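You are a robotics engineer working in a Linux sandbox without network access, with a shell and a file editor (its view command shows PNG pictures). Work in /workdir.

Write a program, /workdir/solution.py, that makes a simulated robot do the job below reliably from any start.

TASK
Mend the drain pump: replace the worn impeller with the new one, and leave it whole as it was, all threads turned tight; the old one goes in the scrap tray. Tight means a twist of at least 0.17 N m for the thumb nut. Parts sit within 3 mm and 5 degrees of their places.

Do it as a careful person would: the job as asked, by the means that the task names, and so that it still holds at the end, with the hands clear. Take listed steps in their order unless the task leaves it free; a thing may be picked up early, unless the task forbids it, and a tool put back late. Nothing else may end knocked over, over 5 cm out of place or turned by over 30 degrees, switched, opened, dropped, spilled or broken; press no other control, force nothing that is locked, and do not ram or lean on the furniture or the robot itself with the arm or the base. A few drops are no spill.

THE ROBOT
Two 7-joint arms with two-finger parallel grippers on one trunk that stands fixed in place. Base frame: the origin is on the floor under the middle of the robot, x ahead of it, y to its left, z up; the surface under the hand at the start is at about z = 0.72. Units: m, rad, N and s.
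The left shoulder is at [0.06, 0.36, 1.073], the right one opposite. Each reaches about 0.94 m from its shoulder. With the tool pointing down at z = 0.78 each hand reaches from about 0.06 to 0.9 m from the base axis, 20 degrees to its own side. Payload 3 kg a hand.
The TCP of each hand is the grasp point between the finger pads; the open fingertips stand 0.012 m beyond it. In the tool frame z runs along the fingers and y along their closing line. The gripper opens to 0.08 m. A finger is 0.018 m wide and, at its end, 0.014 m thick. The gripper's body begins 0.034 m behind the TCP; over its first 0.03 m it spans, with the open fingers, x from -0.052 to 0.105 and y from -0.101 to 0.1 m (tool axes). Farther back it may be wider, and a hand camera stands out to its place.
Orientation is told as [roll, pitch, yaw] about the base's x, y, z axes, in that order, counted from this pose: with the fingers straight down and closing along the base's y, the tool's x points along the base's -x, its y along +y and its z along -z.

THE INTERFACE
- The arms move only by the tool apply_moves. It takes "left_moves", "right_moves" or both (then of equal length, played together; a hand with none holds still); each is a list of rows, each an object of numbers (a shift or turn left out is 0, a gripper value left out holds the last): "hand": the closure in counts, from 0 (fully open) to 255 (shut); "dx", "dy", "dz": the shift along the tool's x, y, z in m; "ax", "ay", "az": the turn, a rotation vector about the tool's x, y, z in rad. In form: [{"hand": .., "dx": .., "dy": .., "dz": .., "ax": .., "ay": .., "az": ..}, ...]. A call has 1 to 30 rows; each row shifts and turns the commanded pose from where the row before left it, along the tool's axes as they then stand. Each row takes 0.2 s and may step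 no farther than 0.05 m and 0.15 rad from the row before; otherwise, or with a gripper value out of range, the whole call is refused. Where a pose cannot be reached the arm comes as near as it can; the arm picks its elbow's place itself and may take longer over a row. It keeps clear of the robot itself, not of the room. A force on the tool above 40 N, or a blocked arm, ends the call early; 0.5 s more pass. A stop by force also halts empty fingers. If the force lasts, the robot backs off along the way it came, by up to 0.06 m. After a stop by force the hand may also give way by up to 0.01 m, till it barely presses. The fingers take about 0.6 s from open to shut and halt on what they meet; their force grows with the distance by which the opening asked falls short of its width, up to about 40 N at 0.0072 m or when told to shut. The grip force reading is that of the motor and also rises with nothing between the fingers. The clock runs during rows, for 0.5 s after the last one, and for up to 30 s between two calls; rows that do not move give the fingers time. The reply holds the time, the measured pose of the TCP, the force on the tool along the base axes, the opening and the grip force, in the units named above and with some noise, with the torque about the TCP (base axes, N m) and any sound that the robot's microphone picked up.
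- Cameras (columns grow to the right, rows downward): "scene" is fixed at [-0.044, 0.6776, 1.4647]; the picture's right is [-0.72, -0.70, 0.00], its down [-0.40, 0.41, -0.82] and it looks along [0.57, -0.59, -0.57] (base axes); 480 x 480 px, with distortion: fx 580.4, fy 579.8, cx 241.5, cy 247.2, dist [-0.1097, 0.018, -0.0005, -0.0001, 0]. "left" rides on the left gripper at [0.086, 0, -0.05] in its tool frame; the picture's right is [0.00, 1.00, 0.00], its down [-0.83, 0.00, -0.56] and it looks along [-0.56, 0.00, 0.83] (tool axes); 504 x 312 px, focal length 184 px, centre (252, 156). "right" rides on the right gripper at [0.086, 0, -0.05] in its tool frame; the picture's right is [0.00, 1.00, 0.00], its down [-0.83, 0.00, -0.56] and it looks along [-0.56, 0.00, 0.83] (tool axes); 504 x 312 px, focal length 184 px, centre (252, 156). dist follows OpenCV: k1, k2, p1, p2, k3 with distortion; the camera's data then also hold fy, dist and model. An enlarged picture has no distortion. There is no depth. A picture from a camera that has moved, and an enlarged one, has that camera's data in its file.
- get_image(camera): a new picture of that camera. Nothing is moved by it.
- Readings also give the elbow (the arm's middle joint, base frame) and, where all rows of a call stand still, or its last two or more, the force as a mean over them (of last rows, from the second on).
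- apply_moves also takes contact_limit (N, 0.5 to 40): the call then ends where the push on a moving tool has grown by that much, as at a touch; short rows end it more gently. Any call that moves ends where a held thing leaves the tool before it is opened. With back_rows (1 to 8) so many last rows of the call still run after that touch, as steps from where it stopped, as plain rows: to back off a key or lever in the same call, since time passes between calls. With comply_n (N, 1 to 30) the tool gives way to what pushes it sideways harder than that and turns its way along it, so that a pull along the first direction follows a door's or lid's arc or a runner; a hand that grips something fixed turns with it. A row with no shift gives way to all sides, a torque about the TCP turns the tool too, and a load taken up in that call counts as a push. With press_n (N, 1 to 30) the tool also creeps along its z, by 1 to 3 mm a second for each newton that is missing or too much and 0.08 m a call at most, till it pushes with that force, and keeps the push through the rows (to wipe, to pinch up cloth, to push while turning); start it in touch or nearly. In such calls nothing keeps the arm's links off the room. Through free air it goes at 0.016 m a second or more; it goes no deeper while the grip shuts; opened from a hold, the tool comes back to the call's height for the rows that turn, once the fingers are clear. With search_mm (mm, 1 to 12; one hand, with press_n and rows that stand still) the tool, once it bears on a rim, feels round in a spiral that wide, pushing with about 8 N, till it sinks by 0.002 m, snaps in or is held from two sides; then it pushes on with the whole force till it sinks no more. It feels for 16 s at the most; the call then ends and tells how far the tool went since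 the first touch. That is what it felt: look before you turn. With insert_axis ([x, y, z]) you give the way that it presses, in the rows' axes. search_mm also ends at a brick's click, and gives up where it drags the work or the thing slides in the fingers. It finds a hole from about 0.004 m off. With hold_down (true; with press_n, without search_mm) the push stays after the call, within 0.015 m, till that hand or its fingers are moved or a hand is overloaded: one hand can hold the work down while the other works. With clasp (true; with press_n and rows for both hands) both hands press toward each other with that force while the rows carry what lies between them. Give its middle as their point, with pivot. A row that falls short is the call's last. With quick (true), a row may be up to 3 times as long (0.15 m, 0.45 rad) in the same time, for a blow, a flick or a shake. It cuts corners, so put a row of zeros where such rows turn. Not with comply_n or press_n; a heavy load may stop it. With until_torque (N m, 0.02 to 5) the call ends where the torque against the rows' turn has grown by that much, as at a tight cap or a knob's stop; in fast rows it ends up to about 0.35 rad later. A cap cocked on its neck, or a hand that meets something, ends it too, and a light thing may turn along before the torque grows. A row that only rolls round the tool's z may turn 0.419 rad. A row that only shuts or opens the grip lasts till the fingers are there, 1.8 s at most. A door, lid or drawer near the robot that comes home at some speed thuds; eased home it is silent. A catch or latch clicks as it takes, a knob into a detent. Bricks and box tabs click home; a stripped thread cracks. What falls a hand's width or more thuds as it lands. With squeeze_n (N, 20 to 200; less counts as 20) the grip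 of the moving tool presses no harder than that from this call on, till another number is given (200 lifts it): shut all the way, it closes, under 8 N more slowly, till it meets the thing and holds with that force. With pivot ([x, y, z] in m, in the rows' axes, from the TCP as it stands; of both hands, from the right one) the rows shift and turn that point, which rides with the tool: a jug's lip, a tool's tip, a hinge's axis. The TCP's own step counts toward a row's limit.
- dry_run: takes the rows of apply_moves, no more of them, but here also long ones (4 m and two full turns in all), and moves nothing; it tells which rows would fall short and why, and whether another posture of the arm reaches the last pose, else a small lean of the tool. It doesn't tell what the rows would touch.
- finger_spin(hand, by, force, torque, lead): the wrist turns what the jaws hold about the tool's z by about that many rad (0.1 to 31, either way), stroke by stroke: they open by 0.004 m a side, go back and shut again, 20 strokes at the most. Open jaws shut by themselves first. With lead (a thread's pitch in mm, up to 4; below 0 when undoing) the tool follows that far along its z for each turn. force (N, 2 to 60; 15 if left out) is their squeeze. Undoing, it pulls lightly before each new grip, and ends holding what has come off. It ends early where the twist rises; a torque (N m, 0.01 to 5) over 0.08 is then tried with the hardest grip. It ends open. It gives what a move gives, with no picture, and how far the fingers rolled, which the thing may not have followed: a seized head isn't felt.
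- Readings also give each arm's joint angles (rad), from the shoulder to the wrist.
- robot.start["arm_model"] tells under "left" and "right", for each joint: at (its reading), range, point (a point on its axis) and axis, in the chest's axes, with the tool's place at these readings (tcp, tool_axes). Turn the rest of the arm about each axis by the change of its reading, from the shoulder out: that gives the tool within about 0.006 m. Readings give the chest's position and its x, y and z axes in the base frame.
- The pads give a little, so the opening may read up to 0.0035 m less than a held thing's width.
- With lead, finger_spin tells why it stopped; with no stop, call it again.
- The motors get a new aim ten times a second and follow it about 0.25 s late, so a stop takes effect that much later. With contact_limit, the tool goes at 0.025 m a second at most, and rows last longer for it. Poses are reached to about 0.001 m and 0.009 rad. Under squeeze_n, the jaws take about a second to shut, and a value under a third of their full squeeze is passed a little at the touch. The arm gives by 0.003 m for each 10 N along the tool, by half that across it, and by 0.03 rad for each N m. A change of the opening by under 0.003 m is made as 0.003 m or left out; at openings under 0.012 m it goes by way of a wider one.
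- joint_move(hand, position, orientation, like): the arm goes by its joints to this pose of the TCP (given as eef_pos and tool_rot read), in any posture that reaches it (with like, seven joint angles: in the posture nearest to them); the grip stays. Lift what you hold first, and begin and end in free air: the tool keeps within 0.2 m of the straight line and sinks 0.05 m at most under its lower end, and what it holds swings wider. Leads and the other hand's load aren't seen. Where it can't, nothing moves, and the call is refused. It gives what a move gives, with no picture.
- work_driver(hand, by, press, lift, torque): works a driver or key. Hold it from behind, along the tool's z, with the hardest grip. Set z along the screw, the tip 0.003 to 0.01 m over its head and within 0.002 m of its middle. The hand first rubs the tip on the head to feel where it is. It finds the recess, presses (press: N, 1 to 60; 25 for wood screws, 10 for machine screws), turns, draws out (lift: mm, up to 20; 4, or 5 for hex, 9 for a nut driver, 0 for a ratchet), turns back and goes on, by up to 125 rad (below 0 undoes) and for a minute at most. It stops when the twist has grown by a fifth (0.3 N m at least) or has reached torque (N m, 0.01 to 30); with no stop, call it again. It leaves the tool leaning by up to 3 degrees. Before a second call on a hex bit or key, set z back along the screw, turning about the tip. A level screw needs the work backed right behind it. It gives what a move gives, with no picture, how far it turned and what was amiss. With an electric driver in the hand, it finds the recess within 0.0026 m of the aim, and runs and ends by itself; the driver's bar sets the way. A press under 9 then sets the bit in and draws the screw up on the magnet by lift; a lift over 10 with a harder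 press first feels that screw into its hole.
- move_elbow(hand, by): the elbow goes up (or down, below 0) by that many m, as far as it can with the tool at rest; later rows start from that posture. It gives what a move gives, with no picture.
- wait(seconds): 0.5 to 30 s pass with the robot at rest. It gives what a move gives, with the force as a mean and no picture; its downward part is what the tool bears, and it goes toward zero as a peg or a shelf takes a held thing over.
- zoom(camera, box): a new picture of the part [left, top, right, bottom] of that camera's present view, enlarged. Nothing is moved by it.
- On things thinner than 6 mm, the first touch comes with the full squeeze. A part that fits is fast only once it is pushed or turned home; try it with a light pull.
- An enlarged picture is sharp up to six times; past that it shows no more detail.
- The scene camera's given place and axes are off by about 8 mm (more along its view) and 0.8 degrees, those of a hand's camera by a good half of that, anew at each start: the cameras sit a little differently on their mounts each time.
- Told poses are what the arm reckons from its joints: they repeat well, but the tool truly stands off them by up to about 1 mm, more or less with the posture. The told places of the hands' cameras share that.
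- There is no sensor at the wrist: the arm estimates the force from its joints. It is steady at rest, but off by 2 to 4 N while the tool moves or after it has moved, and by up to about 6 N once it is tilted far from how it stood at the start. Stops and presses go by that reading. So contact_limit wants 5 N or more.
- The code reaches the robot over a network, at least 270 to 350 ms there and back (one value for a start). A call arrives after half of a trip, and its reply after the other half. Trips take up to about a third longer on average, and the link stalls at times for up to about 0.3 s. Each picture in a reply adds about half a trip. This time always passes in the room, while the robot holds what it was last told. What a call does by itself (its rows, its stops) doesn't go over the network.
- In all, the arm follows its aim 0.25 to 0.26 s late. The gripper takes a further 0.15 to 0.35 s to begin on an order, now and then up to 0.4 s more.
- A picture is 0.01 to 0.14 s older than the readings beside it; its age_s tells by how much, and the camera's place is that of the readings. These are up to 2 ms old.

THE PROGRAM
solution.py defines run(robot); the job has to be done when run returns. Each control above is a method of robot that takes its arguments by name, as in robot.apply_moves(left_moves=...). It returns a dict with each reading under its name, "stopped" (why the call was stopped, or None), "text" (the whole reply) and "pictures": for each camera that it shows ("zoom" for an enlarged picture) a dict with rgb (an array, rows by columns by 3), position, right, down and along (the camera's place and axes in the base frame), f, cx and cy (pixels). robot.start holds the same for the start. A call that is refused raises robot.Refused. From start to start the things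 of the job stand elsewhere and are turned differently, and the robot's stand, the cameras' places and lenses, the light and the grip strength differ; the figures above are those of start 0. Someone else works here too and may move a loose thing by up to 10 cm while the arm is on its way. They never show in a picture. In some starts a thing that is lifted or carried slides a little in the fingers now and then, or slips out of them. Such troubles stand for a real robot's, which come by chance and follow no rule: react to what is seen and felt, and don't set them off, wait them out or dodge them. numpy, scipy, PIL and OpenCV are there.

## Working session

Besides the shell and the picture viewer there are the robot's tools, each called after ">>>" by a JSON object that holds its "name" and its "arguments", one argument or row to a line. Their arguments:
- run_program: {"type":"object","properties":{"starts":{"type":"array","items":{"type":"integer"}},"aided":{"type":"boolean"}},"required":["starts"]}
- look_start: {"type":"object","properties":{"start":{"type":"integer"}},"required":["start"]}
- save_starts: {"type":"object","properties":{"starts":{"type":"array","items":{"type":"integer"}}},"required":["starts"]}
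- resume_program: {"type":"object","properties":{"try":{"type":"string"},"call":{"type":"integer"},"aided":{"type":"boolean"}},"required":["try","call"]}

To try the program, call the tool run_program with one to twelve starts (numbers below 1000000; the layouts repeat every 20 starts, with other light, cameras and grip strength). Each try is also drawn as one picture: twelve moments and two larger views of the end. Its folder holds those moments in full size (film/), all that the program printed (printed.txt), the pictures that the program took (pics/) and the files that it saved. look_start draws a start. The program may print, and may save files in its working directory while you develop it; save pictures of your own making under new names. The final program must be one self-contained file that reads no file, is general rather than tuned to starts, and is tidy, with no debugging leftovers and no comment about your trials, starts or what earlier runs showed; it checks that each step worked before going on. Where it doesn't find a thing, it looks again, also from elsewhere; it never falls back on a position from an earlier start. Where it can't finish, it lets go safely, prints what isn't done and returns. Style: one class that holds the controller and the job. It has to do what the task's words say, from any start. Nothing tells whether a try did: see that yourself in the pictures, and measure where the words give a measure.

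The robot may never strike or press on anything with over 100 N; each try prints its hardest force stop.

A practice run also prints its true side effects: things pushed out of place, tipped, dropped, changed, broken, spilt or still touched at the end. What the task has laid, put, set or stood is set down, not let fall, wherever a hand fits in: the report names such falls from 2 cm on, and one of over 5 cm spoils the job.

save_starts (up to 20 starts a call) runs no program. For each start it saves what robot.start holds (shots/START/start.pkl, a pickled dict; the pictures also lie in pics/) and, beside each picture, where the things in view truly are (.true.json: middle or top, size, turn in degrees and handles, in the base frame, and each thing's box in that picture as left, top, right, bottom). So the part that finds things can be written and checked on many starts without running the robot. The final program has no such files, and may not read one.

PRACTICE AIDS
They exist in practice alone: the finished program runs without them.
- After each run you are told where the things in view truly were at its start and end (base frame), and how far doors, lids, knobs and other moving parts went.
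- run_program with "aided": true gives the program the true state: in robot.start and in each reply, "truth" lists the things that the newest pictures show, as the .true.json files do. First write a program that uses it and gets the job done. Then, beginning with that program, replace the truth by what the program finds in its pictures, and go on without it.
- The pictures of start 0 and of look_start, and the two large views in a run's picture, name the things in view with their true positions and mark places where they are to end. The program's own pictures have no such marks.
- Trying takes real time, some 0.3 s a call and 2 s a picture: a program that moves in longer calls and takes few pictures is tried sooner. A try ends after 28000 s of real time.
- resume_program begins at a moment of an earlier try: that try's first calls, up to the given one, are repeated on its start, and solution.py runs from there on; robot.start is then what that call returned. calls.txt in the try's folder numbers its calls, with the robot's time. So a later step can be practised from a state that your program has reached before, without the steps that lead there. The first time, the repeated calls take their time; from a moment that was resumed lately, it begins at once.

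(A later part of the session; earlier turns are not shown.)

```bash
cd /workdir; wc -l dev/sol.py dev/tail.py dev/x1.py; sed -n 1,420p dev/sol.py
```

```text
  999 dev/sol.py
   81 dev/tail.py
   58 dev/x1.py
 1138 total
"""Replace the drain pump's worn impeller and put the pump together again.

Lengths are in metres and angles in radians; only the parts' shapes are in millimetres.
"""
import cv2
import numpy as np
from scipy.spatial.transform import Rotation

TABLE = 0.72
CARRY = 0.90
SHOULDER = {'left': np.array([0.06, 0.36]), 'right': np.array([0.06, -0.36])}
SIDE = {'left': 1, 'right': -1}
REACH = (0.31, 0.775)
WRIST_RANGE = 2.75
UP = np.array([0.0, 0.0, 1.0])
STILL = [{}, {}]
STROKE = 0.415

CAMERA_TILT = np.radians(34.2)
CAMERA_AT = np.array([0.086, 0.0, -0.05])
CAMERA_AXES = np.array([[0.0, -np.cos(CAMERA_TILT), -np.sin(CAMERA_TILT)],
                        [1.0, 0.0, 0.0],
                        [0.0, -np.sin(CAMERA_TILT), np.cos(CAMERA_TILT)]])

# The gripper's body as discs: height of their underside over the TCP, radius, centres in the tool's x and y.
BODY = [(0.034, 0.031, [(0.0, y) for y in np.linspace(-0.07, 0.07, 7)] + [(0.04, 0.0), (0.078, 0.0)]),
        (0.043, 0.023, [(-0.03, -0.012), (-0.03, 0.012)])]

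CELL = 0.004
GRID = np.stack(np.meshgrid(np.arange(0.1, 1.0, CELL), np.arange(-0.65, 0.85, CELL), indexing='ij'), axis=-1)

STUD_ANGLES = np.radians([0, 120, 240])
STUDS = [(60 * np.cos(a), 60 * np.sin(a)) for a in STUD_ANGLES]


def spokes(count, near, far, half_width, z):
    """Both top edges of evenly spread radial ribs."""
    return [[(r * np.cos(a) - s * np.sin(a), r * np.sin(a) + s * np.cos(a), z) for r in (near, far)]
            for a in np.arange(count) * 2 * np.pi / count for s in (-half_width, half_width)]


# Shapes: solid drums (x, y, radius, bottom, top), round edges (x, y, radius, z) and straight edges.
PUMP = dict(radius=0.074, height=0.137,
            drums=[(0, 0, 38, 67, 72), (0, 0, 25, 72, 119), (0, 0, 13.7, 119, 137), (0, 0, 15.2, 130, 133)]
            + [(x, y, 12.2, 80, 90) for x, y in STUDS],
            rings=[(0, 0, 9.7, 137), (0, 0, 13.7, 137), (0, 0, 25, 119), (0, 0, 38, 71.7)]
            + [(x, y, r, 90) for r in (3, 12.2) for x, y in STUDS])

# seat: the foot's height over the table when fitted; entry: how far above that it engages; push: N to get it home;
# grip: the TCP's height over the foot; waist: the height of the widest outline; period: its rotational symmetry.
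NUT = dict(colour='yellow', radius=0.0122, waist=0.018, height=0.018, seat=0.072, entry=0.013, push=6,
           grip=0.0185, width=0.0239, opening=0.038, squeeze=30,
           drums=[(0, 0, 12.2, 8, 17.4)], rings=[(0, 0, 3.3, 18), (0, 0, 12.3, 17.4), (0, 0, 12.4, 7.8)])
COVER = dict(colour='plain', radius=0.072, core=0.038, waist=0.005, height=0.07, seat=0.067, entry=0.018, push=8,
             grip=0.0415, width=0.0495, opening=0.072, squeeze=40, period=2 * np.pi / 3,
             drums=[(0, 0, 38, 0, 4), (0, 0, 25, 4, 51.4), (0, 0, 13.7, 52, 70), (0, 0, 15.2, 63, 66)],
             rings=[(0, 0, 9.7, 70), (0, 0, 13.6, 70), (0, 0, 25.1, 51.4), (0, 0, 38.3, 3.9)]
             + [(x, y, 3.4, 4.2) for x, y in STUDS], lines=spokes(3, 39, 53, 8, 4.2))
STRAINER = dict(colour='yellow', radius=0.02, waist=0.034, height=0.045, seat=0.067, entry=0.014, push=8,
                grip=0.0465, width=0.0148, opening=0.034, squeeze=20,
                drums=[(0, 0, 19.7, 0, 32.4), (0, 0, 7.9, 33.4, 44.6)],
                rings=[(0, 0, 19.9, 32.4), (0, 0, 19.6, 0), (0, 0, 7.9, 33.5), (0, 0, 7.9, 44.6)])
PLATE = dict(colour='plain', radius=0.035, waist=0.009, height=0.022, seat=0.058, entry=0.008, push=26,
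             grip=0.024, width=0.0315, opening=0.048, squeeze=200, tamp=(0.022, 0.022),
             drums=[(0, 0, 35, 7, 8.4), (0, 0, 16.1, 9, 21.7)],
             rings=[(0, 0, 35, 8.4), (0, 0, 16.1, 21.7), (0, 0, 11.9, 21.7), (0, 0, 16.1, 9.2)])
CAP = dict(colour='red', radius=0.0083, waist=0.012, height=0.014, seat=0.075, entry=0.009, push=28,
           grip=0.015, width=0.0163, opening=0.032, squeeze=200, tamp=(0.0, 0.015),
           drums=[(0, 0, 8.6, 0, 13.9)], rings=[(0, 0, 8.5, 13.9), (0, 0, 8.6, 0)])
IMPELLER = dict(colour='plain', radius=0.023, waist=0.002, height=0.03, seat=0.0443, entry=0.039, push=28,
                grip=0.034, width=0.0148, opening=0.027, squeeze=200, tamp=(0.022, 0.012), period=np.pi / 3,
                drums=[(0, 0, 23, 0, 2.8), (0, 0, 7.9, 2.8, 29.9)],
                rings=[(0, 0, 23, 2.8), (0, 0, 8, 29.9), (0, 0, 3.15, 30.1)], lines=spokes(6, 9, 22, 1, 12.8))
WORN = dict(IMPELLER, grip=0.032, rings=IMPELLER['rings'][:2], lines=spokes(6, 9, 15, 1, 12))
TRAY = dict(colour='plain', radius=0.08, core=0.01, straight=(0.055, 0.04), waist=0.03, height=0.03, floor=0.004,
            drums=[(0, 0, 78, 0, 30)])


def turn(vector):
    return Rotation.from_rotvec(vector).as_matrix()


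def tool_axes(angles):
    return Rotation.from_euler('xyz', angles).as_matrix() @ np.diag([-1.0, 1.0, -1.0])


def heading(attitude):
    return np.arctan2(attitude[1, 0], attitude[0, 0])


def lean(attitude):
    return np.arccos(min(attitude[2, 2], 1.0))


def nearest(angle, to, period=2 * np.pi):
    return to + (angle - to + period / 2) % period - period / 2


def apart(a, b):
    return np.linalg.norm(np.asarray(a)[..., :2] - np.asarray(b)[..., :2], axis=-1)


def closure(opening):
    return float(np.clip(255 * (1 - opening / 0.08), 0, 255))


def sample(image, pixels):
    """The image's values at these (column, row) places."""
    flat = pixels.reshape(1, -1, 2).astype(np.float32)
    pieces = [cv2.remap(image, flat[:, i:i + 30000], None, cv2.INTER_LINEAR, borderMode=cv2.BORDER_REPLICATE)
              for i in range(0, flat.shape[1], 30000)]
    return np.concatenate(pieces, axis=1).reshape(pixels.shape[:-1] + image.shape[2:])


def read_map(values, places):
    return sample(values, ((places[..., :2] - GRID[0, 0]) / CELL)[..., ::-1])


def distance_to(mask):
    return cv2.distanceTransform((~mask).astype(np.uint8), cv2.DIST_L2, 5) * CELL


def behind(drums, points, eye):
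    """Which points the upright drums hide from the eye."""
    ray = eye - points
    hidden = np.zeros(points.shape[:-1], bool)
    for x, y, radius, bottom, top in drums:
        offset = points[..., :2] - (x, y)
        first = np.maximum((bottom + 0.3 - points[..., 2]) / ray[..., 2], 0)
        last = (top - 0.3 - points[..., 2]) / ray[..., 2]
        closest = np.clip(-(offset * ray[..., :2]).sum(-1) / ((ray[..., :2] ** 2).sum(-1) + 1e-9), first, last)
        hidden |= (first < last) & (np.linalg.norm(offset + closest[..., None] * ray[..., :2], axis=-1) < radius - 0.3)
    return hidden


class PumpRepair:
    """A LookupError means that a part is not where it should be, and the step is begun again;
    a RuntimeError means that the job cannot go on."""

    def __init__(self, robot):
        self.robot = robot
        self.now = robot.start
        self.hand = None
        self.held = None
        self.mount = {hand: np.zeros(6) for hand in SHOULDER}
        self.lens = {}
        self.greenness = {}
        self.pump = {}
        self.free = None
        self.ground = np.zeros(GRID.shape[:2], np.float32)
        self.nuts = [dict(NUT, name=f'thumb nut {i + 1}', stud=i) for i in range(3)]
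        self.stack = [dict(COVER, name='cover'), dict(STRAINER, name='strainer'),
                      dict(PLATE, name='wear plate'), dict(CAP, name='shaft cap')]
        self.worn = dict(WORN, name='worn impeller')
        self.new = dict(IMPELLER, name='new impeller')
        self.tray = dict(TRAY, name='scrap tray')
        self.things = self.nuts + self.stack + [self.worn, self.new, self.tray]
        for thing in self.things:
            thing.update(where=None, at=None, yaw=0.0, last_yaw=0.0)

    # Moving the arms

    def tcp(self):
        return np.array(self.now[self.hand + '_eef_pos'])

    def width(self):
        return self.now[self.hand + '_width']

    def easy_yaw(self, place, hand=None):
        """The yaw at which the wrist stands in the middle of its range."""
        hand = hand or self.hand
        x, y = np.moveaxis(np.asarray(place)[..., :2] - SHOULDER[hand], -1, 0)
        return np.arctan2(y, x) - SIDE[hand] * np.pi / 4

    def angles(self):
        roll, pitch, yaw = self.now[self.hand + '_tool_rot']
        return np.array([roll, pitch, nearest(yaw, self.easy_yaw(self.tcp()))])

    def spare_reach(self, hand, place):
        distance, other = apart(place, SHOULDER[hand]), apart(place, SHOULDER[hand] * [1, -1])
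        return np.min([distance - REACH[0], REACH[1] - distance, other - 0.19], axis=0)

    def send(self, rows, **options):
        self.now = self.robot.apply_moves(**{self.hand + '_moves': rows}, **options)
        if self.held and (self.width() < self.held['width'] - 0.004 or 'left the tool' in (self.now['stopped'] or '')):
            part, self.held = self.held, None
            part.update(where='lost', at=np.r_[self.tcp()[:2], TABLE])
            if 'home' in part and apart(part['at'], part['home'][0]) < 0.015:
                part.update(where='pump', at=part['home'][0])
            raise LookupError(f"the {part['name']} slipped out of the fingers")
        return self.now['stopped']

    def path(self, start, goal, count):
        """Places along a straight line that is bent outward where it would pass too near the shoulder."""
        shoulder = SHOULDER[self.hand]
        places = np.linspace(start, goal, count + 1)[1:]
        least = min(0.38, apart(start, shoulder), apart(goal, shoulder))
        places[:, :2] = shoulder + (places[:, :2] - shoulder) * np.maximum(1, least / apart(places, shoulder))[:, None]
        return places

    def rows(self, goal, angles):
        place, first = self.tcp(), self.angles()
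        stride, swing = (0.012, 0.1) if self.held else (0.036, 0.14)
        count = int(max(np.linalg.norm(goal - place) / stride, np.linalg.norm(angles - first) / swing)) + 1
        axes, rows = tool_axes(first), []
        for target, attitude in zip(self.path(place, goal, count), np.linspace(first, angles, count + 1)[1:]):
            shift = np.round(axes.T @ (target - place), 4)
            twist = np.round(Rotation.from_matrix(axes.T @ tool_axes(attitude)).as_rotvec(), 3)
            rows.append(dict(zip(('dx', 'dy', 'dz', 'ax', 'ay', 'az'), map(float, [*shift, *twist]))))
            place, axes = place + axes @ shift, axes @ turn(twist)
        return rows

    def move(self, goal, yaw, pitch=0.0, exact=False, opening=None):
        """Go to a pose through free air, correcting until the readings agree with it."""
        goal, angles = np.array(goal, float), np.array([0.0, pitch, yaw])
        for _ in range(6):
            rows = self.rows(goal, angles)
            if opening is not None:
                rows[0]['hand'], opening = closure(opening), None
            caution = {'contact_limit': 12} if goal[2] < min(self.tcp()[2] - 0.005, 0.96) else {}
            if self.send((rows + STILL)[:30], **caution):
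                raise LookupError(f'the {self.hand} hand was stopped on its way')
            level, height = apart(self.tcp(), goal), abs(self.tcp()[2] - goal[2])
            askew = np.abs(self.angles() - angles).max()
            if (level < 0.0003 and height < 0.001 and askew < 0.004) if exact else max(level, height, askew / 6) < 0.002:
                return
        if max(level, height, askew / 10) > 0.004:
            raise RuntimeError(f'the {self.hand} hand cannot reach {goal.round(3)}')

    def rise(self, z):
        if self.tcp()[2] < z - 0.003:
            self.move([*self.tcp()[:2], z], self.angles()[2])

    def travel(self, place, yaw, z=None, opening=None):
        """Go up, then over to the place high enough to clear everything; a held part is carried low over it."""
        start, heights = self.tcp(), self.heights()
        places = self.path(start, np.r_[place[:2], start[2]], 24)
        yaws = np.linspace(self.angles()[2], yaw, 25)[1:]
        level = CARRY
        if self.held:
            under = np.min([apart(GRID, p) for p in (start, *places)], axis=0) < self.held['radius'] + 0.012
            level = TABLE + max(heights[under].max(), COVER['height']) + 0.012 + self.held['offset'][2]
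        spread = max(self.width(), opening or 0)
        while level < 1.02 and self.clearance(heights, places, yaws, level - 0.008, spread).min() < 0.008:
            level += 0.01
        self.rise(level)
        self.move([*place[:2], max(level, z or 0)], yaw, opening=opening)
        if z and level > z + 0.003:
            self.move([*place[:2], z], yaw)

    def feel_down(self, z, force, step=0.001):
        """Go straight down until the push has grown by this force; tells whether the tool met something."""
        distance = self.tcp()[2] - z
        count = int(np.clip(np.ceil(distance / step), 1, 28))
        depths = np.round(np.linspace(0, distance, count + 1), 4)
        stopped = self.send([{'dz': float(d)} for d in np.diff(depths)] + STILL, contact_limit=force)
        shortfall = self.tcp()[2] - z
        if stopped or shortfall > 0.003:
            self.send([{'dz': 0.0 if stopped else -shortfall}] + STILL)
            return True
        return False

    def pull_up(self, distance):
        count = int(min(np.ceil(distance / 0.002), 28))
        return not self.send([{'dz': -distance / count}] * count + STILL)

    def open(self, opening):
        self.held = None
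        self.send([{'hand': closure(opening)}] + STILL)

    def rest(self):
        self.travel(np.array([0.42, 0.58 * SIDE[self.hand]]), 0.0, 1.02)

    def use(self, hand):
        if self.hand != hand:
            self.rest()
            self.hand = hand

    # Pictures

    def view(self, picture):
        rgb = picture['rgb'].astype(np.float32)
        return dict(hand=self.hand, tcp=self.tcp(), tool=tool_axes(self.angles()), width=self.width(), rgb=rgb,
                    smooth=cv2.GaussianBlur(np.sqrt(rgb + 10), (0, 0), 0.8), size=np.array(rgb.shape[1::-1]),
                    f=picture['f'], centre=np.array([picture['cx'], picture['cy']]) - 0.5)

    def wide_view(self):
        view = self.view(self.robot.get_image(camera=self.hand)['pictures'][self.hand])
        self.lens[self.hand] = {key: view[key] for key in ('f', 'centre', 'size')}
        return view

    def close_up(self, shape, origin, margin):
        lens = self.lens[self.hand]
        rim = [(shape['radius'] + margin) * np.array([np.cos(a), np.sin(a), 0]) + z * UP
               for a in np.arange(12) * np.pi / 6 for z in (shape.get('bottom', 0), shape['height'] * shape.get('top', 1))]
        pixels, _ = self.project(dict(lens, hand=self.hand, tcp=self.tcp(), tool=tool_axes(self.angles()), width=0.08),
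                                 origin + np.array(rim))
        low, high = np.clip([pixels.min(0), pixels.max(0)], 0, lens['size'])
        half = np.maximum(high - low, lens['size'] / 6) / 2
        middle = np.clip((low + high) / 2, half, lens['size'] - half)
        box = [int(round(v)) for v in (*(middle - half), *(middle + half))]
        return self.view(self.robot.zoom(camera=self.hand, box=box)['pictures']['zoom'])

    def camera(self, view):
        error, axes = self.mount[view['hand']], view['tool'] @ CAMERA_AXES
        return view['tcp'] + view['tool'] @ CAMERA_AT + axes @ error[:3], axes @ turn(error[3:])

    def project(self, view, points):
        """The points' pixels, and whether they are in the picture and not behind the gripper."""
        eye, axes = self.camera(view)
        local = (points - eye) @ axes
        pixels = view['centre'] + view['f'] * local[..., :2] / np.maximum(local[..., 2:], 1e-3)
        seen = (local[..., 2] > 0.02) & (pixels > 2).all(-1) & (pixels < view['size'] - 3).all(-1)
        start, ray = (eye - view['tcp']) @ view['tool'], (points - eye) @ view['tool']
        for face in (0.01, -0.01):
            share = (face - start[0]) / np.minimum(ray[..., 0], -1e-6)
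            gap = np.abs(start[1] + share * ray[..., 1]) - view['width'] / 2
            z = start[2] + share * ray[..., 2]
            finger = (z < 0.0135) & (gap > -0.0008) & (gap < 0.02 - 1.3 * np.minimum(z, 0))
            seen &= ~((share < 1) & (finger | (z < -0.03)))
        return pixels, seen

    def colours(self, view, points):
        """How green, yellow, red or plain the points look, each from 0 to 1; all are 0 where they are not seen."""
        r, g, b = np.moveaxis(np.log(cv2.GaussianBlur(view['rgb'], (0, 0), 0.8) + 12), 2, 0)
        greenness = np.minimum(g - (r + b) / 2, g - r)
        level = self.greenness.setdefault(view['hand'], max(np.percentile(greenness, 80), 0.08))
        tints = np.clip(np.dstack([(greenness / level - 0.3) / 0.3,
                                   (np.minimum(r, g) - b - 0.15) / 0.2 * (r > g - 0.06) * (r < g + 0.5),
                                   (r - g - 0.4) / 0.25]), 0, 1).astype(np.float32)
        pixels, seen = self.project(view, points)
        green, yellow, red = np.moveaxis(sample(tints, pixels) * seen[..., None], -1, 0)
        return dict(green=green, yellow=yellow, red=red, plain=np.clip(seen - green - yellow - red, 0, 1))

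    def from_above(self, view, height):
        return self.colours(view, np.dstack([GRID, np.full(GRID.shape[:2], TABLE + height)]))

    # Fitting shapes to pictures

    def outline(self, shape, view, origin, attitude):
        """Points on the shape's edges that the view can see, with their pixels and the edges' normals there."""
        eye = attitude.T @ (self.camera(view)[0] - origin) * 1000
        spacing = 4 * np.linalg.norm(eye) / view['f']
        points, along = [], []
        for x, y, radius, z in shape['rings']:
            a = np.linspace(0, 2 * np.pi, int(np.clip(2 * np.pi * radius / spacing, 24, 90)), endpoint=False)
            points.append(np.c_[x + radius * np.cos(a), y + radius * np.sin(a), z + 0 * a])
            along.append(np.c_[-np.sin(a), np.cos(a), 0 * a])
        lines = list(shape.get('lines', ()))
        for x, y, radius, bottom, top in shape['drums']:
            away = np.hypot(eye[0] - x, eye[1] - y)
            if away > 2 * radius and top - bottom > 5:
                for a in np.arctan2(eye[1] - y, eye[0] - x) + np.array([-1, 1]) * np.arccos(radius / away):
                    lines.append([(x + radius * np.cos(a), y + radius * np.sin(a), z) for z in (bottom + 1, top - 1)])
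        for start, end in np.array(lines):
            length = np.linalg.norm(end - start)
            points.append(np.linspace(start, end, int(np.clip(0.6 * length / spacing, 2, 20))))
            along.append(np.tile((end - start) / length, (len(points[-1]), 1)))
        points, along = np.vstack(points), np.vstack(along)
        hidden = behind(shape['drums'], points, eye)
        points = origin + points @ attitude.T / 1000
        pixels, seen = self.project(view, points)
        step = self.project(view, points + 1e-4 * along @ attitude.T)[0] - pixels
        normals = step[:, ::-1] * [1, -1] / (np.linalg.norm(step, axis=1, keepdims=True) + 1e-9)
        return points[seen & ~hidden], pixels[seen & ~hidden], normals[seen & ~hidden]

    @staticmethod
    def find_edges(view, pixels, normals, window):
        """How far along each normal the picture's edge lies, and how strong it is."""
        offsets = np.arange(-np.ceil(window) - 1, np.ceil(window) + 1.1, 0.5)
        track = pixels[:, None] + offsets[:, None] * normals[:, None]
        sideways = normals[:, None, ::-1] * [1, -1]
        profile = np.mean([sample(view['smooth'], track + s * sideways) for s in (-1.2, 0, 1.2)], axis=0)
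        slope = np.linalg.norm(profile[:, 2:] - profile[:, :-2], axis=2)
        before, peak, after, offsets = slope[:, :-2], slope[:, 1:-1], slope[:, 2:], offsets[2:-2]
        merit = np.where((peak >= before) & (peak >= after), peak, 0) * np.exp(-(offsets / window) ** 2)
        best = np.arange(len(pixels)), merit.argmax(1)
        between = 0.25 * (after[best] - before[best]) / np.maximum(2 * peak[best] - before[best] - after[best], 1e-6)
        return offsets[best[1]] + np.clip(between, -0.25, 0.25), np.where(merit[best] > 0, peak[best], 0)

    def fit(self, shape, views, origin, attitude, doubt, windows=(2, 1.4, 1, 0.7, 0.6, 0.6), calibrate=False):
        """Move the shape onto the pictures' edges; gives its pose and the share of its outline that was found.

        doubt tells how far off the given pose may be: level, upward, in lean and in yaw.
        With calibrate, the camera's seat on the hand is fitted as well.
        """
        hand = views[0]['hand']
        mount_doubt = np.repeat([0.006, 0.012], 3) if calibrate else np.full(6, 1e-9)
        prior = 1 / np.r_[np.repeat(doubt, [2, 1, 2, 1]), mount_doubt] ** 2
        total, found = np.r_[np.zeros(6), self.mount[hand] * calibrate], [0.0]
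        for window in windows:
            matrix, pull, found = np.diag(prior), -prior * total, []
            for view in views:
                points, pixels, normals = self.outline(shape, view, origin, attitude)
                if len(points) < 12:
                    found.append(0.0)
                    continue
                eye, axes = self.camera(view)
                local = (points - eye) @ axes
                scale = view['f'] / local[:, 2]
                span = max(window * scale.mean() / 1000, 1.5)
                miss, strength = self.find_edges(view, pixels, normals, span)
                found.append(np.mean(np.clip(strength / 0.3, 0, 1) ** 2 * (np.abs(miss) < np.maximum(0.0004 * scale, 0.8))))
                across = np.c_[normals, -(normals * local[:, :2]).sum(1) / local[:, 2]] @ axes.T
                jacobian = np.c_[across, np.cross(points - origin, across),
                                 -across @ axes, -np.cross(points - eye, across) @ axes]
                weight = np.clip(strength / 0.6, 0, 1) ** 2 / (1 + (miss / (0.45 * span)) ** 2) ** 2
                weight *= 20 / len(points) / 0.0002 ** 2
                matrix += jacobian.T @ (jacobian * weight[:, None])
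                pull += jacobian.T @ (weight * miss / scale)
            step = np.linalg.solve(matrix, pull)
            total += step
            origin, attitude = origin + step[:3], turn(step[3:6]) @ attitude
            self.mount[hand] = self.mount[hand] + step[6:]
        return origin, attitude, float(min(found))

    def edge_score(self, view, points, normals):
        """How well the picture's edges run along the points, for each set of points in the leading axes."""
        if 'tensor' not in view:
            eye = self.camera(view)[0]
```

```bash
cd /workdir; sed -n 420,900p dev/sol.py
```

```text
            eye = self.camera(view)[0]
            millimetre = view['f'] / np.linalg.norm(points.reshape(-1, 3).mean(0) - eye) / 1000
            blur = max(0.3 * millimetre, 0.5)
            gy, gx = np.gradient(cv2.GaussianBlur(view['smooth'], (0, 0), blur), axis=(0, 1))
            tensor = cv2.GaussianBlur(np.dstack([(gx * gx).sum(2), (gx * gy).sum(2), (gy * gy).sum(2)]), (0, 0), blur)
            view['tensor'] = tensor / (tensor[..., :1] + tensor[..., 2:] + (0.5 / max(millimetre, 1.5)) ** 2)
        pixels, seen = self.project(view, points)
        xx, xy, yy = np.moveaxis(sample(view['tensor'].astype(np.float32), pixels), -1, 0)
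        nx, ny = normals.T
        return (seen * ((nx * nx - ny * ny) * (xx - yy) + 4 * nx * ny * xy)).mean(-1)

    def sweep(self, shape, view, origin, attitude, shifts):
        """The origin, shifted by whichever of the shifts suits the picture best."""
        points, _, normals = self.outline(shape, view, origin, attitude)
        if len(points) < 12:
            return origin
        some = slice(None, None, len(points) // 200 + 1)
        return origin + shifts[self.edge_score(view, points[some] + shifts[:, None], normals[some]).argmax()]

    @staticmethod
    def level_shifts(span):
        steps = np.arange(-span, span + 1e-6, 0.001)
        return np.array([(x, y, 0.0) for x in steps for y in steps])

    def sweep_yaw(self, shape, view, origin, yaw):
        yaws, scores = yaw + np.linspace(-0.5, 0.5, 60, endpoint=False) * shape['period'], []
        for candidate in yaws:
            points, _, normals = self.outline(shape, view, origin, turn(candidate * UP))
            scores.append(self.edge_score(view, points, normals) if len(points) else -1)
        return yaws[np.argmax(scores)]

    # The table and what stands on it

    def find_pump(self, view):
        """Where three yellow nuts stand in the pump's triangle: the match, the axis and the yaw."""
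        yellow = cv2.GaussianBlur(self.from_above(view, NUT['seat'] + 0.016)['yellow'], (0, 0), 0.006 / CELL)
        best = (0.0, None, None)
        for yaw in np.radians(np.arange(-60, 60, 5)):
            match = np.min([read_map(yellow, GRID + 0.06 * np.array([np.cos(a), np.sin(a)]))
                            for a in yaw + STUD_ANGLES], axis=0)
            if match.max() > best[0]:
                best = (match.max(), np.r_[GRID.reshape(-1, 2)[match.argmax()], TABLE], yaw)
        return best

    def sightings(self, thing, views):
        """Places where a patch of the thing's colour and size has bare table around it, the likeliest first."""
        maps = [self.from_above(view, thing['waist']) for view in views]
        bare = np.max([m['green'] for m in maps], axis=0)
        patch = np.max([m[thing['colour']] for m in maps], axis=0) * (1 - bare)
        cells = np.stack(np.meshgrid(*[np.arange(-25, 26) * CELL] * 2, indexing='ij'), axis=-1)
        score = np.zeros_like(bare)
        for yaw in np.arange(18) * np.pi / 18 if 'straight' in thing else [0.0]:
            beyond = np.maximum(np.abs(cells @ turn(yaw * UP)[:2, :2]) - thing.get('straight', 0.0), 0)
            edge = np.linalg.norm(beyond, axis=-1) - thing.get('core', thing['radius'])
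            inside, around = edge < -0.002, (edge > 0.002) & (edge < 0.012)
            score = np.maximum(score, cv2.filter2D(patch, -1, inside / inside.sum()) ** 2
                               * cv2.filter2D(bare, -1, around / around.sum()))
        score[(apart(GRID, self.pump['left'][0]) < 0.06) | (self.ground > 0.04)] = 0
        for other in self.things:
            if other is not thing and other['where'] == 'table':
                score[apart(GRID, other['at']) < 0.015] = 0
        if thing['at'] is not None:
            score *= np.clip(1.2 - 1.5 * apart(GRID, thing['at']), 0.6, 1)
        places = []
        while len(places) < 3 and score.max() > 0.25:
            places.append(np.r_[GRID.reshape(-1, 2)[score.argmax()], TABLE])
            score[apart(GRID, places[-1]) < 0.03 + thing['radius'] / 2] = 0
        return places

    def map_table(self, views):
        """Bare table is free; anything large is taken to rise backward from its near edge, like the leaflet."""
        self.free = np.max([self.from_above(view, 0.0)['green'] for view in views], axis=0) > 0.5
        large = cv2.morphologyEx((~self.free).astype(np.uint8), cv2.MORPH_OPEN, np.ones((37, 37), np.uint8)) > 0
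        edge = np.maximum.accumulate(np.where(large, -np.inf, GRID[..., 0]), axis=0)
        slope = np.where(np.isfinite(edge), 0.015 + 1.4 * (GRID[..., 0] - edge), 0.0)
        self.ground = np.where(large, np.minimum(slope, 0.27), 0).astype(np.float32)

    def heights(self, without=None):
        heights = self.ground.copy()
        axis, yaw = self.pump['left']
        body = [(0, 0, 45, 0, 66), (0, 0, 4, 0, 84)] + [(s * x, s * y, r, 0, top) for x, y in STUDS
                                      for s, r, top in ((0.8, 10, 66), (1, 12, 66), (1, 4, 86))]
        solids = [(axis, yaw, body + [(0, 0, 70, 0, 10), (28, -48, 16, 0, 58)])]
        solids += [(t['at'], t['yaw'], t['drums'] + [(0, 0, 1000 * t['radius'], 0, 5)]) for t in self.things
                   if t is not without and t['where'] in ('pump', 'table')]
        for origin, yaw, drums in solids:
            for x, y, radius, _, top in drums:
                covered = apart(GRID, origin + turn(yaw * UP) @ [x, y, 0] / 1000) < radius / 1000 + 0.001
                heights[covered] = np.maximum(heights[covered], origin[2] - TABLE + top / 1000)
        return heights

    @staticmethod
    def clearance(heights, places, yaws, z, opening):
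        """The gripper's sideways distance from anything that reaches up to it, for each place and yaw."""
        fingers = [(rise, radius, [(0.0, s * (opening / 2 + out)) for s in (-1, 1)])
                   for rise, radius, out in ((-0.012, 0.011, 0.007), (0.008, 0.014, 0.022))]
        cos, sin, gaps = np.cos(yaws), np.sin(yaws), []
        for rise, radius, centres in BODY + fingers:
            room = distance_to(heights > max(z + rise - TABLE - 0.001, 0.001))
            gaps += [read_map(room, places[..., :2] + np.stack([-x * cos - y * sin, -x * sin + y * cos], -1)) - radius
                     for x, y in centres]
        return np.min(gaps, axis=0)

    def grip_yaw(self, part, place, liked, choices=None):
        """The yaw nearest to the liked one among those that leave the gripper the most room at the part."""
        easy = self.easy_yaw(place)
        yaws = nearest(liked + np.arange(36) * np.pi / 18 if choices is None else choices, easy)
        yaws = yaws[np.abs(yaws - easy) < WRIST_RANGE - 0.2]
        room = self.clearance(self.heights(part), np.tile(place, (len(yaws), 1)), yaws, place[2] + part['grip'],
                              part['opening'])
        return yaws[np.argmax(np.minimum(room, 0.02) - 0.002 * np.abs(yaws - liked))]

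    def parking_place(self, part, hands):
        """A bare spot near the pump that these hands reach, and the yaw at which to set the part down there."""
        heights, axis = self.heights(part), self.pump['left'][0]
        places = GRID[::3, ::3].reshape(-1, 2)
        room = read_map(distance_to(~self.free | (heights > 0.001)), places) - max(part['radius'], 0.025)
        cost = apart(places, axis) + 12 * np.maximum(0.035 - room, 0)
        for thing, gap in ((self.new, 0.11), (self.tray, 0.12)):
            if thing is not part and thing['where'] == 'table':
                cost += 4 * np.maximum(gap + part['radius'] - apart(places, thing['at']), 0)
        awkward = (np.max([self.spare_reach(hand, GRID) for hand in SHOULDER], axis=0) < 0) | (self.ground > 0.08)
        cost += 4 * np.maximum(0.12 - read_map(distance_to(awkward), places), 0)
        cost += 3 * np.maximum(0.1 - self.spare_reach(self.hand, places), 0)
        usable = (room > 0.01) & np.all([self.spare_reach(hand, places) > 0.03 for hand in hands], axis=0)
        if not usable.any():
            raise RuntimeError(f"there is no room to set the {part['name']} down")
        places, cost, options = places[usable], cost[usable], []
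        for yaw in np.radians([0, -45, 45, -90, 90]):
            room = self.clearance(heights, places, np.full(len(places), yaw), TABLE + part['grip'], part['opening'])
            total = cost + 12 * np.maximum(0.025 - room, 0) + 0.04 * abs(yaw)
            total[np.abs(yaw - self.easy_yaw(places)) > WRIST_RANGE - 0.5] = np.inf
            options.append((total.min(), yaw, np.r_[places[total.argmin()], TABLE]))
        _, yaw, place = min(options, key=lambda option: option[0])
        return place, yaw

    def calibrate(self):
        """Circle over the pump to find its axis together with the camera's seat; gives the wide views taken."""
        axis, yaw = self.pump.get(self.hand, self.pump['left'])
        easy, wide = self.easy_yaw(axis), []
        outward = np.r_[axis[:2] - SHOULDER[self.hand], 0] / apart(axis, SHOULDER[self.hand])
        sideways = np.cross(UP, outward)
        views, shape = [], dict(PUMP, bottom=0.075, top=0.7)
        for z, swing, aside in ((0.97, 0, 0.04), (0.97, 2.1, 0), (0.89, 1.05, 0), (0.89, -1.05, 0), (0.97, -2.1, -0.03)):
            self.move(np.r_[axis[:2], z] + aside * sideways, easy + swing * SIDE[self.hand], opening=0.08)
            views.append(self.close_up(shape, axis, 0.014))
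            if z > 0.9:
                wide.append(self.wide_view())
        attitude = turn(yaw * UP)
        seen = [self.sweep(PUMP, view, axis, attitude, self.level_shifts(0.026))[:2] for view in views]
        layout = np.vstack([np.c_[np.eye(2), -view['tool'][:2, :2]] for view in views])
        guess = np.linalg.lstsq(layout, np.concatenate(seen), rcond=None)[0]
        self.mount[self.hand][:3] += CAMERA_AXES.T @ [*guess[2:], 0]
        axis, attitude, found = self.fit(PUMP, views, np.r_[guess[:2], TABLE], attitude, (0.01, 0.0002, 1e-4, 0.05),
                                         (5, 5, 4, 4, 3, 3, 2, 2, 1.5, 1.2, 1, 0.8, 0.6, 0.6, 0.6), calibrate=True)
        self.pump[self.hand] = (axis, heading(attitude))
        return wide if found > 0.42 else None

    def survey(self):
        views, best = [], (0.0, None, None)
        for x, left_y, right_y in ((0.48, 0.28, -0.2), (0.6, 0.16, -0.3), (0.42, 0.45, 0.0)):
            for hand, y in (('right', right_y), ('left', left_y))[::1 if right_y < 0 else -1]:
                self.hand = hand
                self.move([x, y, 1.08], 0.0, pitch=0.42, opening=0.08)
            for hand in ('right', 'left'):
                self.hand = hand
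                views.append(self.wide_view())
                best = max(best, self.find_pump(views[-1]), key=lambda result: result[0])
            if best[0] > 0.35:
                break
        else:
            raise RuntimeError('the pump is not to be seen')
        self.pump['left'] = best[1:]
        self.hand = 'right'
        for hand in ('left', 'right'):
            self.use(hand)
            self.move([*self.pump['left'][0][:2], 1.04], self.easy_yaw(self.pump['left'][0]))
            wide = self.calibrate() or self.calibrate()
            if not wide:
                raise RuntimeError('the pump cannot be measured')
            views += wide
        self.map_table(views)
        for part in self.nuts + self.stack + [self.worn]:
            part['hand'] = self.nut_hand(part) if 'stud' in part else 'left'
            part.update(where='pump', at=self.seat_of(part), yaw=self.pump[part['hand']][1])
        for thing in (self.tray, self.new):
            places = self.sightings(thing, views) or next(self.search(thing), None)
            if places is None:
                raise RuntimeError(f"the {thing['name']} is not to be seen")
            thing.update(where='table', at=np.reshape(places, (-1, 3))[0])

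    def search(self, thing):
        """Look for the thing from one place after another, and yield each place where it may be."""
        centre = self.pump['left'][0] if thing['at'] is None else thing['at']
        for shift, yaw in (((0.05, 0), 0), ((0, 0.12), -1), ((0, -0.12), 1), ((0.15, 0), 0), ((0, 0.25), 0), ((0, -0.25), 0)):
            place = centre[:2] + shift
            if not self.held and self.spare_reach(self.hand, place) < 0:
                self.use(max(SHOULDER, key=lambda hand: self.spare_reach(hand, place)))
            offset = place - SHOULDER[self.hand]
            place = SHOULDER[self.hand] + offset * np.clip(1, *np.array([0.36, 0.72]) / np.linalg.norm(offset))
            views = []
            for swing in (0.7, -0.7):
                self.travel(place, np.clip(yaw + swing, *self.easy_yaw(place) + np.array([-2.4, 2.4])), 1.0)
                views.append(self.wide_view())
            yield from self.sightings(thing, views)

    # Handling the parts

    def seat_of(self, part):
        axis, yaw = self.pump[part['hand']]
        out = [*STUDS[part['stud']], 0] if 'stud' in part else np.zeros(3)
        return axis + turn(yaw * UP) @ out / 1000 + part['seat'] * UP

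    def nut_yaw(self, nut, hand):
        """The yaw at which the camera points away from the cover's spout."""
        axis, yaw = self.pump[hand]
        return nearest(yaw + STUD_ANGLES[nut['stud']] + np.pi, self.easy_yaw(axis, hand))

    def nut_hand(self, nut):
        def comfort(hand):
            place = self.seat_of(dict(nut, hand=hand))
            wrist = WRIST_RANGE - 0.62 - abs(self.nut_yaw(nut, hand) - self.easy_yaw(place, hand))
            return min(wrist / 4, 3 * self.spare_reach(hand, place), 0.02) + 0.001 * SIDE[hand]
        return max(SHOULDER, key=comfort)

    def measure(self, part, yaw):
        """Look at the part from high and from low; ends just over it and gives the yaw to grip at, or None."""
        at, views = part['at'].copy(), []
        fixed = part['where'] == 'pump'
        self.travel(at, yaw, max(at[2] + part['grip'] + 0.14, CARRY), part['opening'])
        views.append(self.close_up(part, at, 0.012 if fixed else 0.017))
        round_shape = dict(part, lines=(), rings=[ring for ring in part['rings'] if ring[:2] == (0, 0)])
        if not fixed:
            at = self.sweep(round_shape, views[0], at, np.eye(3), self.level_shifts(0.014))
        elif 'home' in part:
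            at = self.sweep(round_shape, views[0], at, np.eye(3), np.arange(0, part['entry'] + 0.002, 0.0005)[:, None] * UP)
        z = at[2]
        doubt = (0.0007 if fixed else 0.003, 0.0005, 1e-4, 0.03 if 'period' in part else 1e-4)
        if 'period' in part:
            at = self.fit(round_shape, views, at, np.eye(3), doubt)[0]
            part['yaw'] = self.sweep_yaw(part, views[0], at, part['yaw'])
        at, attitude, found = self.fit(part, views, at, turn(part['yaw'] * UP), doubt)
        if found < 0.38:
            return None
        flats = heading(attitude) + np.pi / 12 + np.arange(12) * np.pi / 6 if part is self.worn or part is self.new else None
        if not fixed:
            yaw = self.grip_yaw(part, at, yaw, flats)
        elif flats is not None:
            yaw = nearest(flats[0], yaw, np.pi / 6)
        if abs(yaw - self.angles()[2]) > 0.05:
            self.move([*at[:2], self.tcp()[2]], yaw)
        self.move(at + max(part['height'] + 0.025, part['grip'] + 0.02) * UP, yaw, exact=True)
        views.append(self.close_up(part, at, 0.004))
        at, attitude, found = self.fit(part, views, np.r_[at[:2], z], attitude, doubt)
        if found < 0.38:
            return None
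        part.update(at=at, yaw=heading(attitude))
        return yaw

    def grasp(self, part, yaw, z):
        """Come down on the measured part, shut the fingers and note how it sits in them."""
        if apart(self.tcp(), part['at']) > 0.0004:
            self.move([*part['at'][:2], self.tcp()[2]], yaw, exact=True)
        if self.feel_down(z, 10, 0.003):
            raise LookupError(f"the hand met something on its way down to the {part['name']}")
        self.send([{'hand': 255}] + STILL, squeeze_n=part['squeeze'])
        if abs(self.width() - part['width']) > 0.002:
            self.open(part['opening'])
            raise LookupError(f"the {part['name']} is not between the fingers")
        self.held = part
        self.note_hold(part, 0.0003)

    def note_hold(self, part, height_doubt):
        tcp, tool = self.tcp(), tool_axes(self.angles())
        at = part['at'] - tool[:, 1] * (tool[:, 1] @ (part['at'] - tcp))
        view = self.close_up(part, at, 0.006)
        attitude = turn(part['yaw'] * UP)
        at, attitude, _ = self.fit(part, [view], at, attitude, (0.0003, height_doubt, 1e-4, 0.05 if 'period' in part else 1e-4))
        part.update(at=at, yaw=heading(attitude), offset=tool.T @ (at - tcp), attitude=tool.T @ attitude)
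        part['first_look'] = self.look_at_hold(part, view)

    def look_at_hold(self, part, view):
        """The held part's offset and attitude in the tool's axes as this view alone shows them."""
        at, attitude = view['tcp'] + view['tool'] @ part['offset'], view['tool'] @ part['attitude']
        at, attitude, found = self.fit(part, [view], at, attitude, (0.001, 0.001, 0.02, 0.03 if 'period' in part else 1e-4))
        return view['tool'].T @ (at - view['tcp']), view['tool'].T @ attitude, found

    def hold_is_unchanged(self, part):
        view = self.close_up(part, self.tcp() + tool_axes(self.angles()) @ part['offset'], 0.006)
        offset, attitude, found = self.look_at_hold(part, view)
        first_offset, first_attitude, first_found = part['first_look']
        slide, ray = offset - first_offset, offset - CAMERA_AT
        slide -= 0.6 * ray * (slide @ ray) / (ray @ ray)
        return (np.linalg.norm(slide) < 0.0007 and found > 0.6 * first_found
                and np.linalg.norm(attitude[:, 2] - first_attitude[:, 2]) < 0.03)

    def tcp_for(self, part, foot, yaw):
        return foot - tool_axes([0, 0, yaw]) @ part['offset']

    def take_out(self, part):
        self.use(part['hand'])
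        liked = self.nut_yaw(part, self.hand) if 'stud' in part else 0.0
        yaw = self.measure(part, liked)
        if yaw is None:
            if 'home' in part:
                part['where'] = 'lost'
            raise LookupError(f"the {part['name']} is not to be seen in the pump")
        if 'stud' in part:
            return self.unscrew(part, yaw)
        self.grasp(part, yaw, part['at'][2] + part['grip'])
        part.setdefault('home', (np.r_[part['at'][:2], TABLE + part['seat']], part['yaw']))
        part['where'] = 'hand'
        if not self.pull_up(part['entry'] + 0.012):
            self.open(part['opening'])
            part['where'] = 'pump'
            raise LookupError(f"the {part['name']} did not come out")

    def pick_up(self, part):
        def places():
            yield part['at']
            yield from self.search(part)

        for place in places():
            self.use(max(SHOULDER, key=lambda hand: min(self.spare_reach(hand, place), 0.02) + 0.01 * (hand == part['hand'])))
            if self.spare_reach(self.hand, place) < 0:
                continue
            known = part['at']
            in_tray = apart(place, self.tray['at']) < TRAY['straight'][0]
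            part.update(at=np.r_[place[:2], TABLE + TRAY['floor'] * in_tray])
            yaw = self.measure(part, self.grip_yaw(part, part['at'], part['last_yaw']))
            if yaw is not None:
                part['where'] = 'table'
                self.grasp(part, yaw, TABLE + TRAY['floor'] * in_tray + part['grip'])
                part['where'] = 'hand'
                return
            part['at'] = known
        raise RuntimeError(f"the {part['name']} is not to be found")

    def set_down(self, part, place, yaw):
        z = self.tcp_for(part, place, yaw)[2]
        touched = self.feel_down(z + 0.014, 8, 0.005) or self.feel_down(z - 0.008, 6)
        if not touched or self.tcp()[2] > z + 0.012:
            return False
        tool = tool_axes(self.angles())
        part.update(where='table', at=np.r_[(self.tcp() + tool @ part['offset'])[:2], place[2]],
                    yaw=heading(tool @ part['attitude']), last_yaw=yaw)
        self.open(part['opening'])
        self.rise(CARRY)
        return True

    def park(self, part, hands=()):
        for _ in range(4):
            place, yaw = self.parking_place(part, {self.hand, *hands})
            self.travel(place, yaw)
            if self.set_down(part, place, yaw):
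                return True
            self.free &= apart(GRID, place) > 0.03
        raise RuntimeError(f"the {part['name']} cannot be set down")

    def scrap(self, part):
        tray = self.tray
        for _ in range(3):
            if self.spare_reach(self.hand, tray['at']) < 0:
                part['hand'] = 'left' if self.hand == 'right' else 'right'
                return False
            yaw = self.grip_yaw(part, tray['at'] + 0.03 * UP, 0.0)
            self.travel(tray['at'], yaw, 0.88)
            place = next(iter(self.sightings(tray, [self.wide_view()])), None)
            if place is None:
                place = next(self.search(tray), None)
            if place is None:
                raise RuntimeError('the scrap tray is not to be seen')
            moved, tray['at'] = apart(place, tray['at']), place
            if moved < 0.02 and self.set_down(part, place + tray['floor'] * UP, yaw):
                part['where'] = 'tray'
                return True
        return False

    def lower_into_seat(self, part, foot, yaw, entry):
        """Bring the part down to its seat, trying a little to each side where it bears on a rim."""
        self.travel(foot, yaw)
        above = self.tcp_for(part, foot + (entry + 0.004) * UP, yaw)
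        if part is self.stack[0]:
            self.move(above + 0.03 * UP, yaw, exact=True)
            if self.feel_down(above[2], 8, 0.002):
                return False
        self.move(above, yaw, exact=True)
        if not self.hold_is_unchanged(part):
            return False
        seated = above[2] - entry - 0.004
        for radius, direction in [(0, 0)] + [(r, a) for r in (0.0008, 0.0017) for a in np.radians([0, 180, 90, 270])]:
            if radius:
                self.move(above + radius * np.array([np.cos(yaw + direction), np.sin(yaw + direction), 0]), yaw, exact=True)
            self.feel_down(seated - 0.003 - part['push'] / 2200, part['push'], 0.0008)
            if self.tcp()[2] < seated + max(0.003, entry - 0.005):
                return True
            self.pull_up(above[2] - self.tcp()[2])
            if not self.hold_is_unchanged(part):
                break
        return False

    def stands_proud(self, part, foot):
        """How far above this foot the released part is seen to stand, or None if it is not seen there."""
        view = self.close_up(dict(part, height=self.tcp()[2] - foot[2] - 0.02), foot, 0.006)
        attitude = turn(part['yaw'] * UP)
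        at = self.sweep(part, view, foot, attitude, np.arange(-0.002, part['entry'], 0.0005)[:, None] * UP)
        at, _, found = self.fit(part, [view], at, attitude, (0.0002, 0.003, 1e-4, 0.05 if 'period' in part else 1e-4))
        return at[2] - foot[2] if found > 0.38 else None

    def refit(self, part):
        if self.hand != part['hand']:
            return False
        if 'stud' in part:
            return self.screw_on(part)
        foot, home_yaw = part['home']
        yaw = nearest(self.angles()[2] + home_yaw - heading(tool_axes(self.angles()) @ part['attitude']), 0.0,
                      part.get('period', np.pi))
        if not self.lower_into_seat(part, foot, yaw, part['entry']):
            return False
        part.update(where='pump', at=foot, yaw=home_yaw)
        proud = max(self.tcp()[2] - self.tcp_for(part, foot, yaw)[2], 0)
        self.open(part['opening'])
        for force in (30, 34, 37, None):
            self.move(foot + (proud + part['height'] + 0.022) * UP, yaw, opening=part['opening'])
            proud = self.stands_proud(part, foot)
            if proud is not None and proud < 0.001:
                return True
            if proud is None or force is None or 'tamp' not in part:
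                break
            opening, height = part['tamp']
            self.move(self.tcp(), yaw, opening=opening, exact=True)
            self.feel_down(foot[2] + height + 0.012 - force / 2200, force)
        raise LookupError(f"the {part['name']} did not go home")

    # The thumb nuts

    def strokes(self, count, way, press=0.0):
        """Rows for turning strokes, clockwise for a positive way; they begin and end gripping at a stroke's end."""
        back = [{'hand': closure(0.033)}] + [{'az': -way * STROKE, 'dz': -press / 3}] * 3
        forth = [{'hand': 255}] + [{'az': way * STROKE, 'dz': press / 3}] * 3
        return (back + forth) * count

    def comes_off(self):
        """Pull lightly on the gripped nut; tells whether it followed, and otherwise eases off again."""
        z = self.tcp()[2]
        self.send([{'dz': -0.003}] + STILL)
        if self.tcp()[2] > z + 0.0017:
            return True
        self.send([{'dz': 0.003}])
        return False

    def unscrew(self, nut, yaw):
        self.grasp(nut, yaw, TABLE + nut['seat'] + 0.0235)
        nut.setdefault('home', (np.r_[nut['at'][:2], TABLE + nut['seat']], yaw))
        self.open(0.033)
        self.move([*nut['at'][:2], TABLE + nut['seat'] + 0.0235], yaw + 1.5 * STROKE, exact=True)
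        self.send(self.strokes(2, -1), squeeze_n=200)
        nut['strokes'] = 2
        while nut['strokes'] < 70:
            if self.send(self.strokes(3, -1) + STILL, squeeze_n=nut['squeeze']):
                raise LookupError(f"the hand was stopped while undoing {nut['name']}")
            nut['strokes'] += 3
            if self.comes_off():
                break
        else:
            raise RuntimeError(f"{nut['name']} does not come off")
        self.held = nut
        nut.update(where='hand', at=np.r_[nut['at'][:2], self.tcp()[2] - 0.0175])
        self.note_hold(nut, 0.002)
        self.pull_up(0.014)

    def screw_on(self, nut):
        foot, yaw = nut['home']
        if not self.lower_into_seat(nut, foot + 0.006 * UP, yaw - 1.5 * STROKE, 0.007):
            return False
        self.held = None
        nut.update(where='pump', at=foot)
        for press in (0.001, 0.002, 0.003):
            self.send([{'dz': press}] + self.strokes(3, 1, press), squeeze_n=20)
            self.send(self.strokes(3, 1, press) + [{'dz': -press}] + STILL)
            if not self.comes_off():
```

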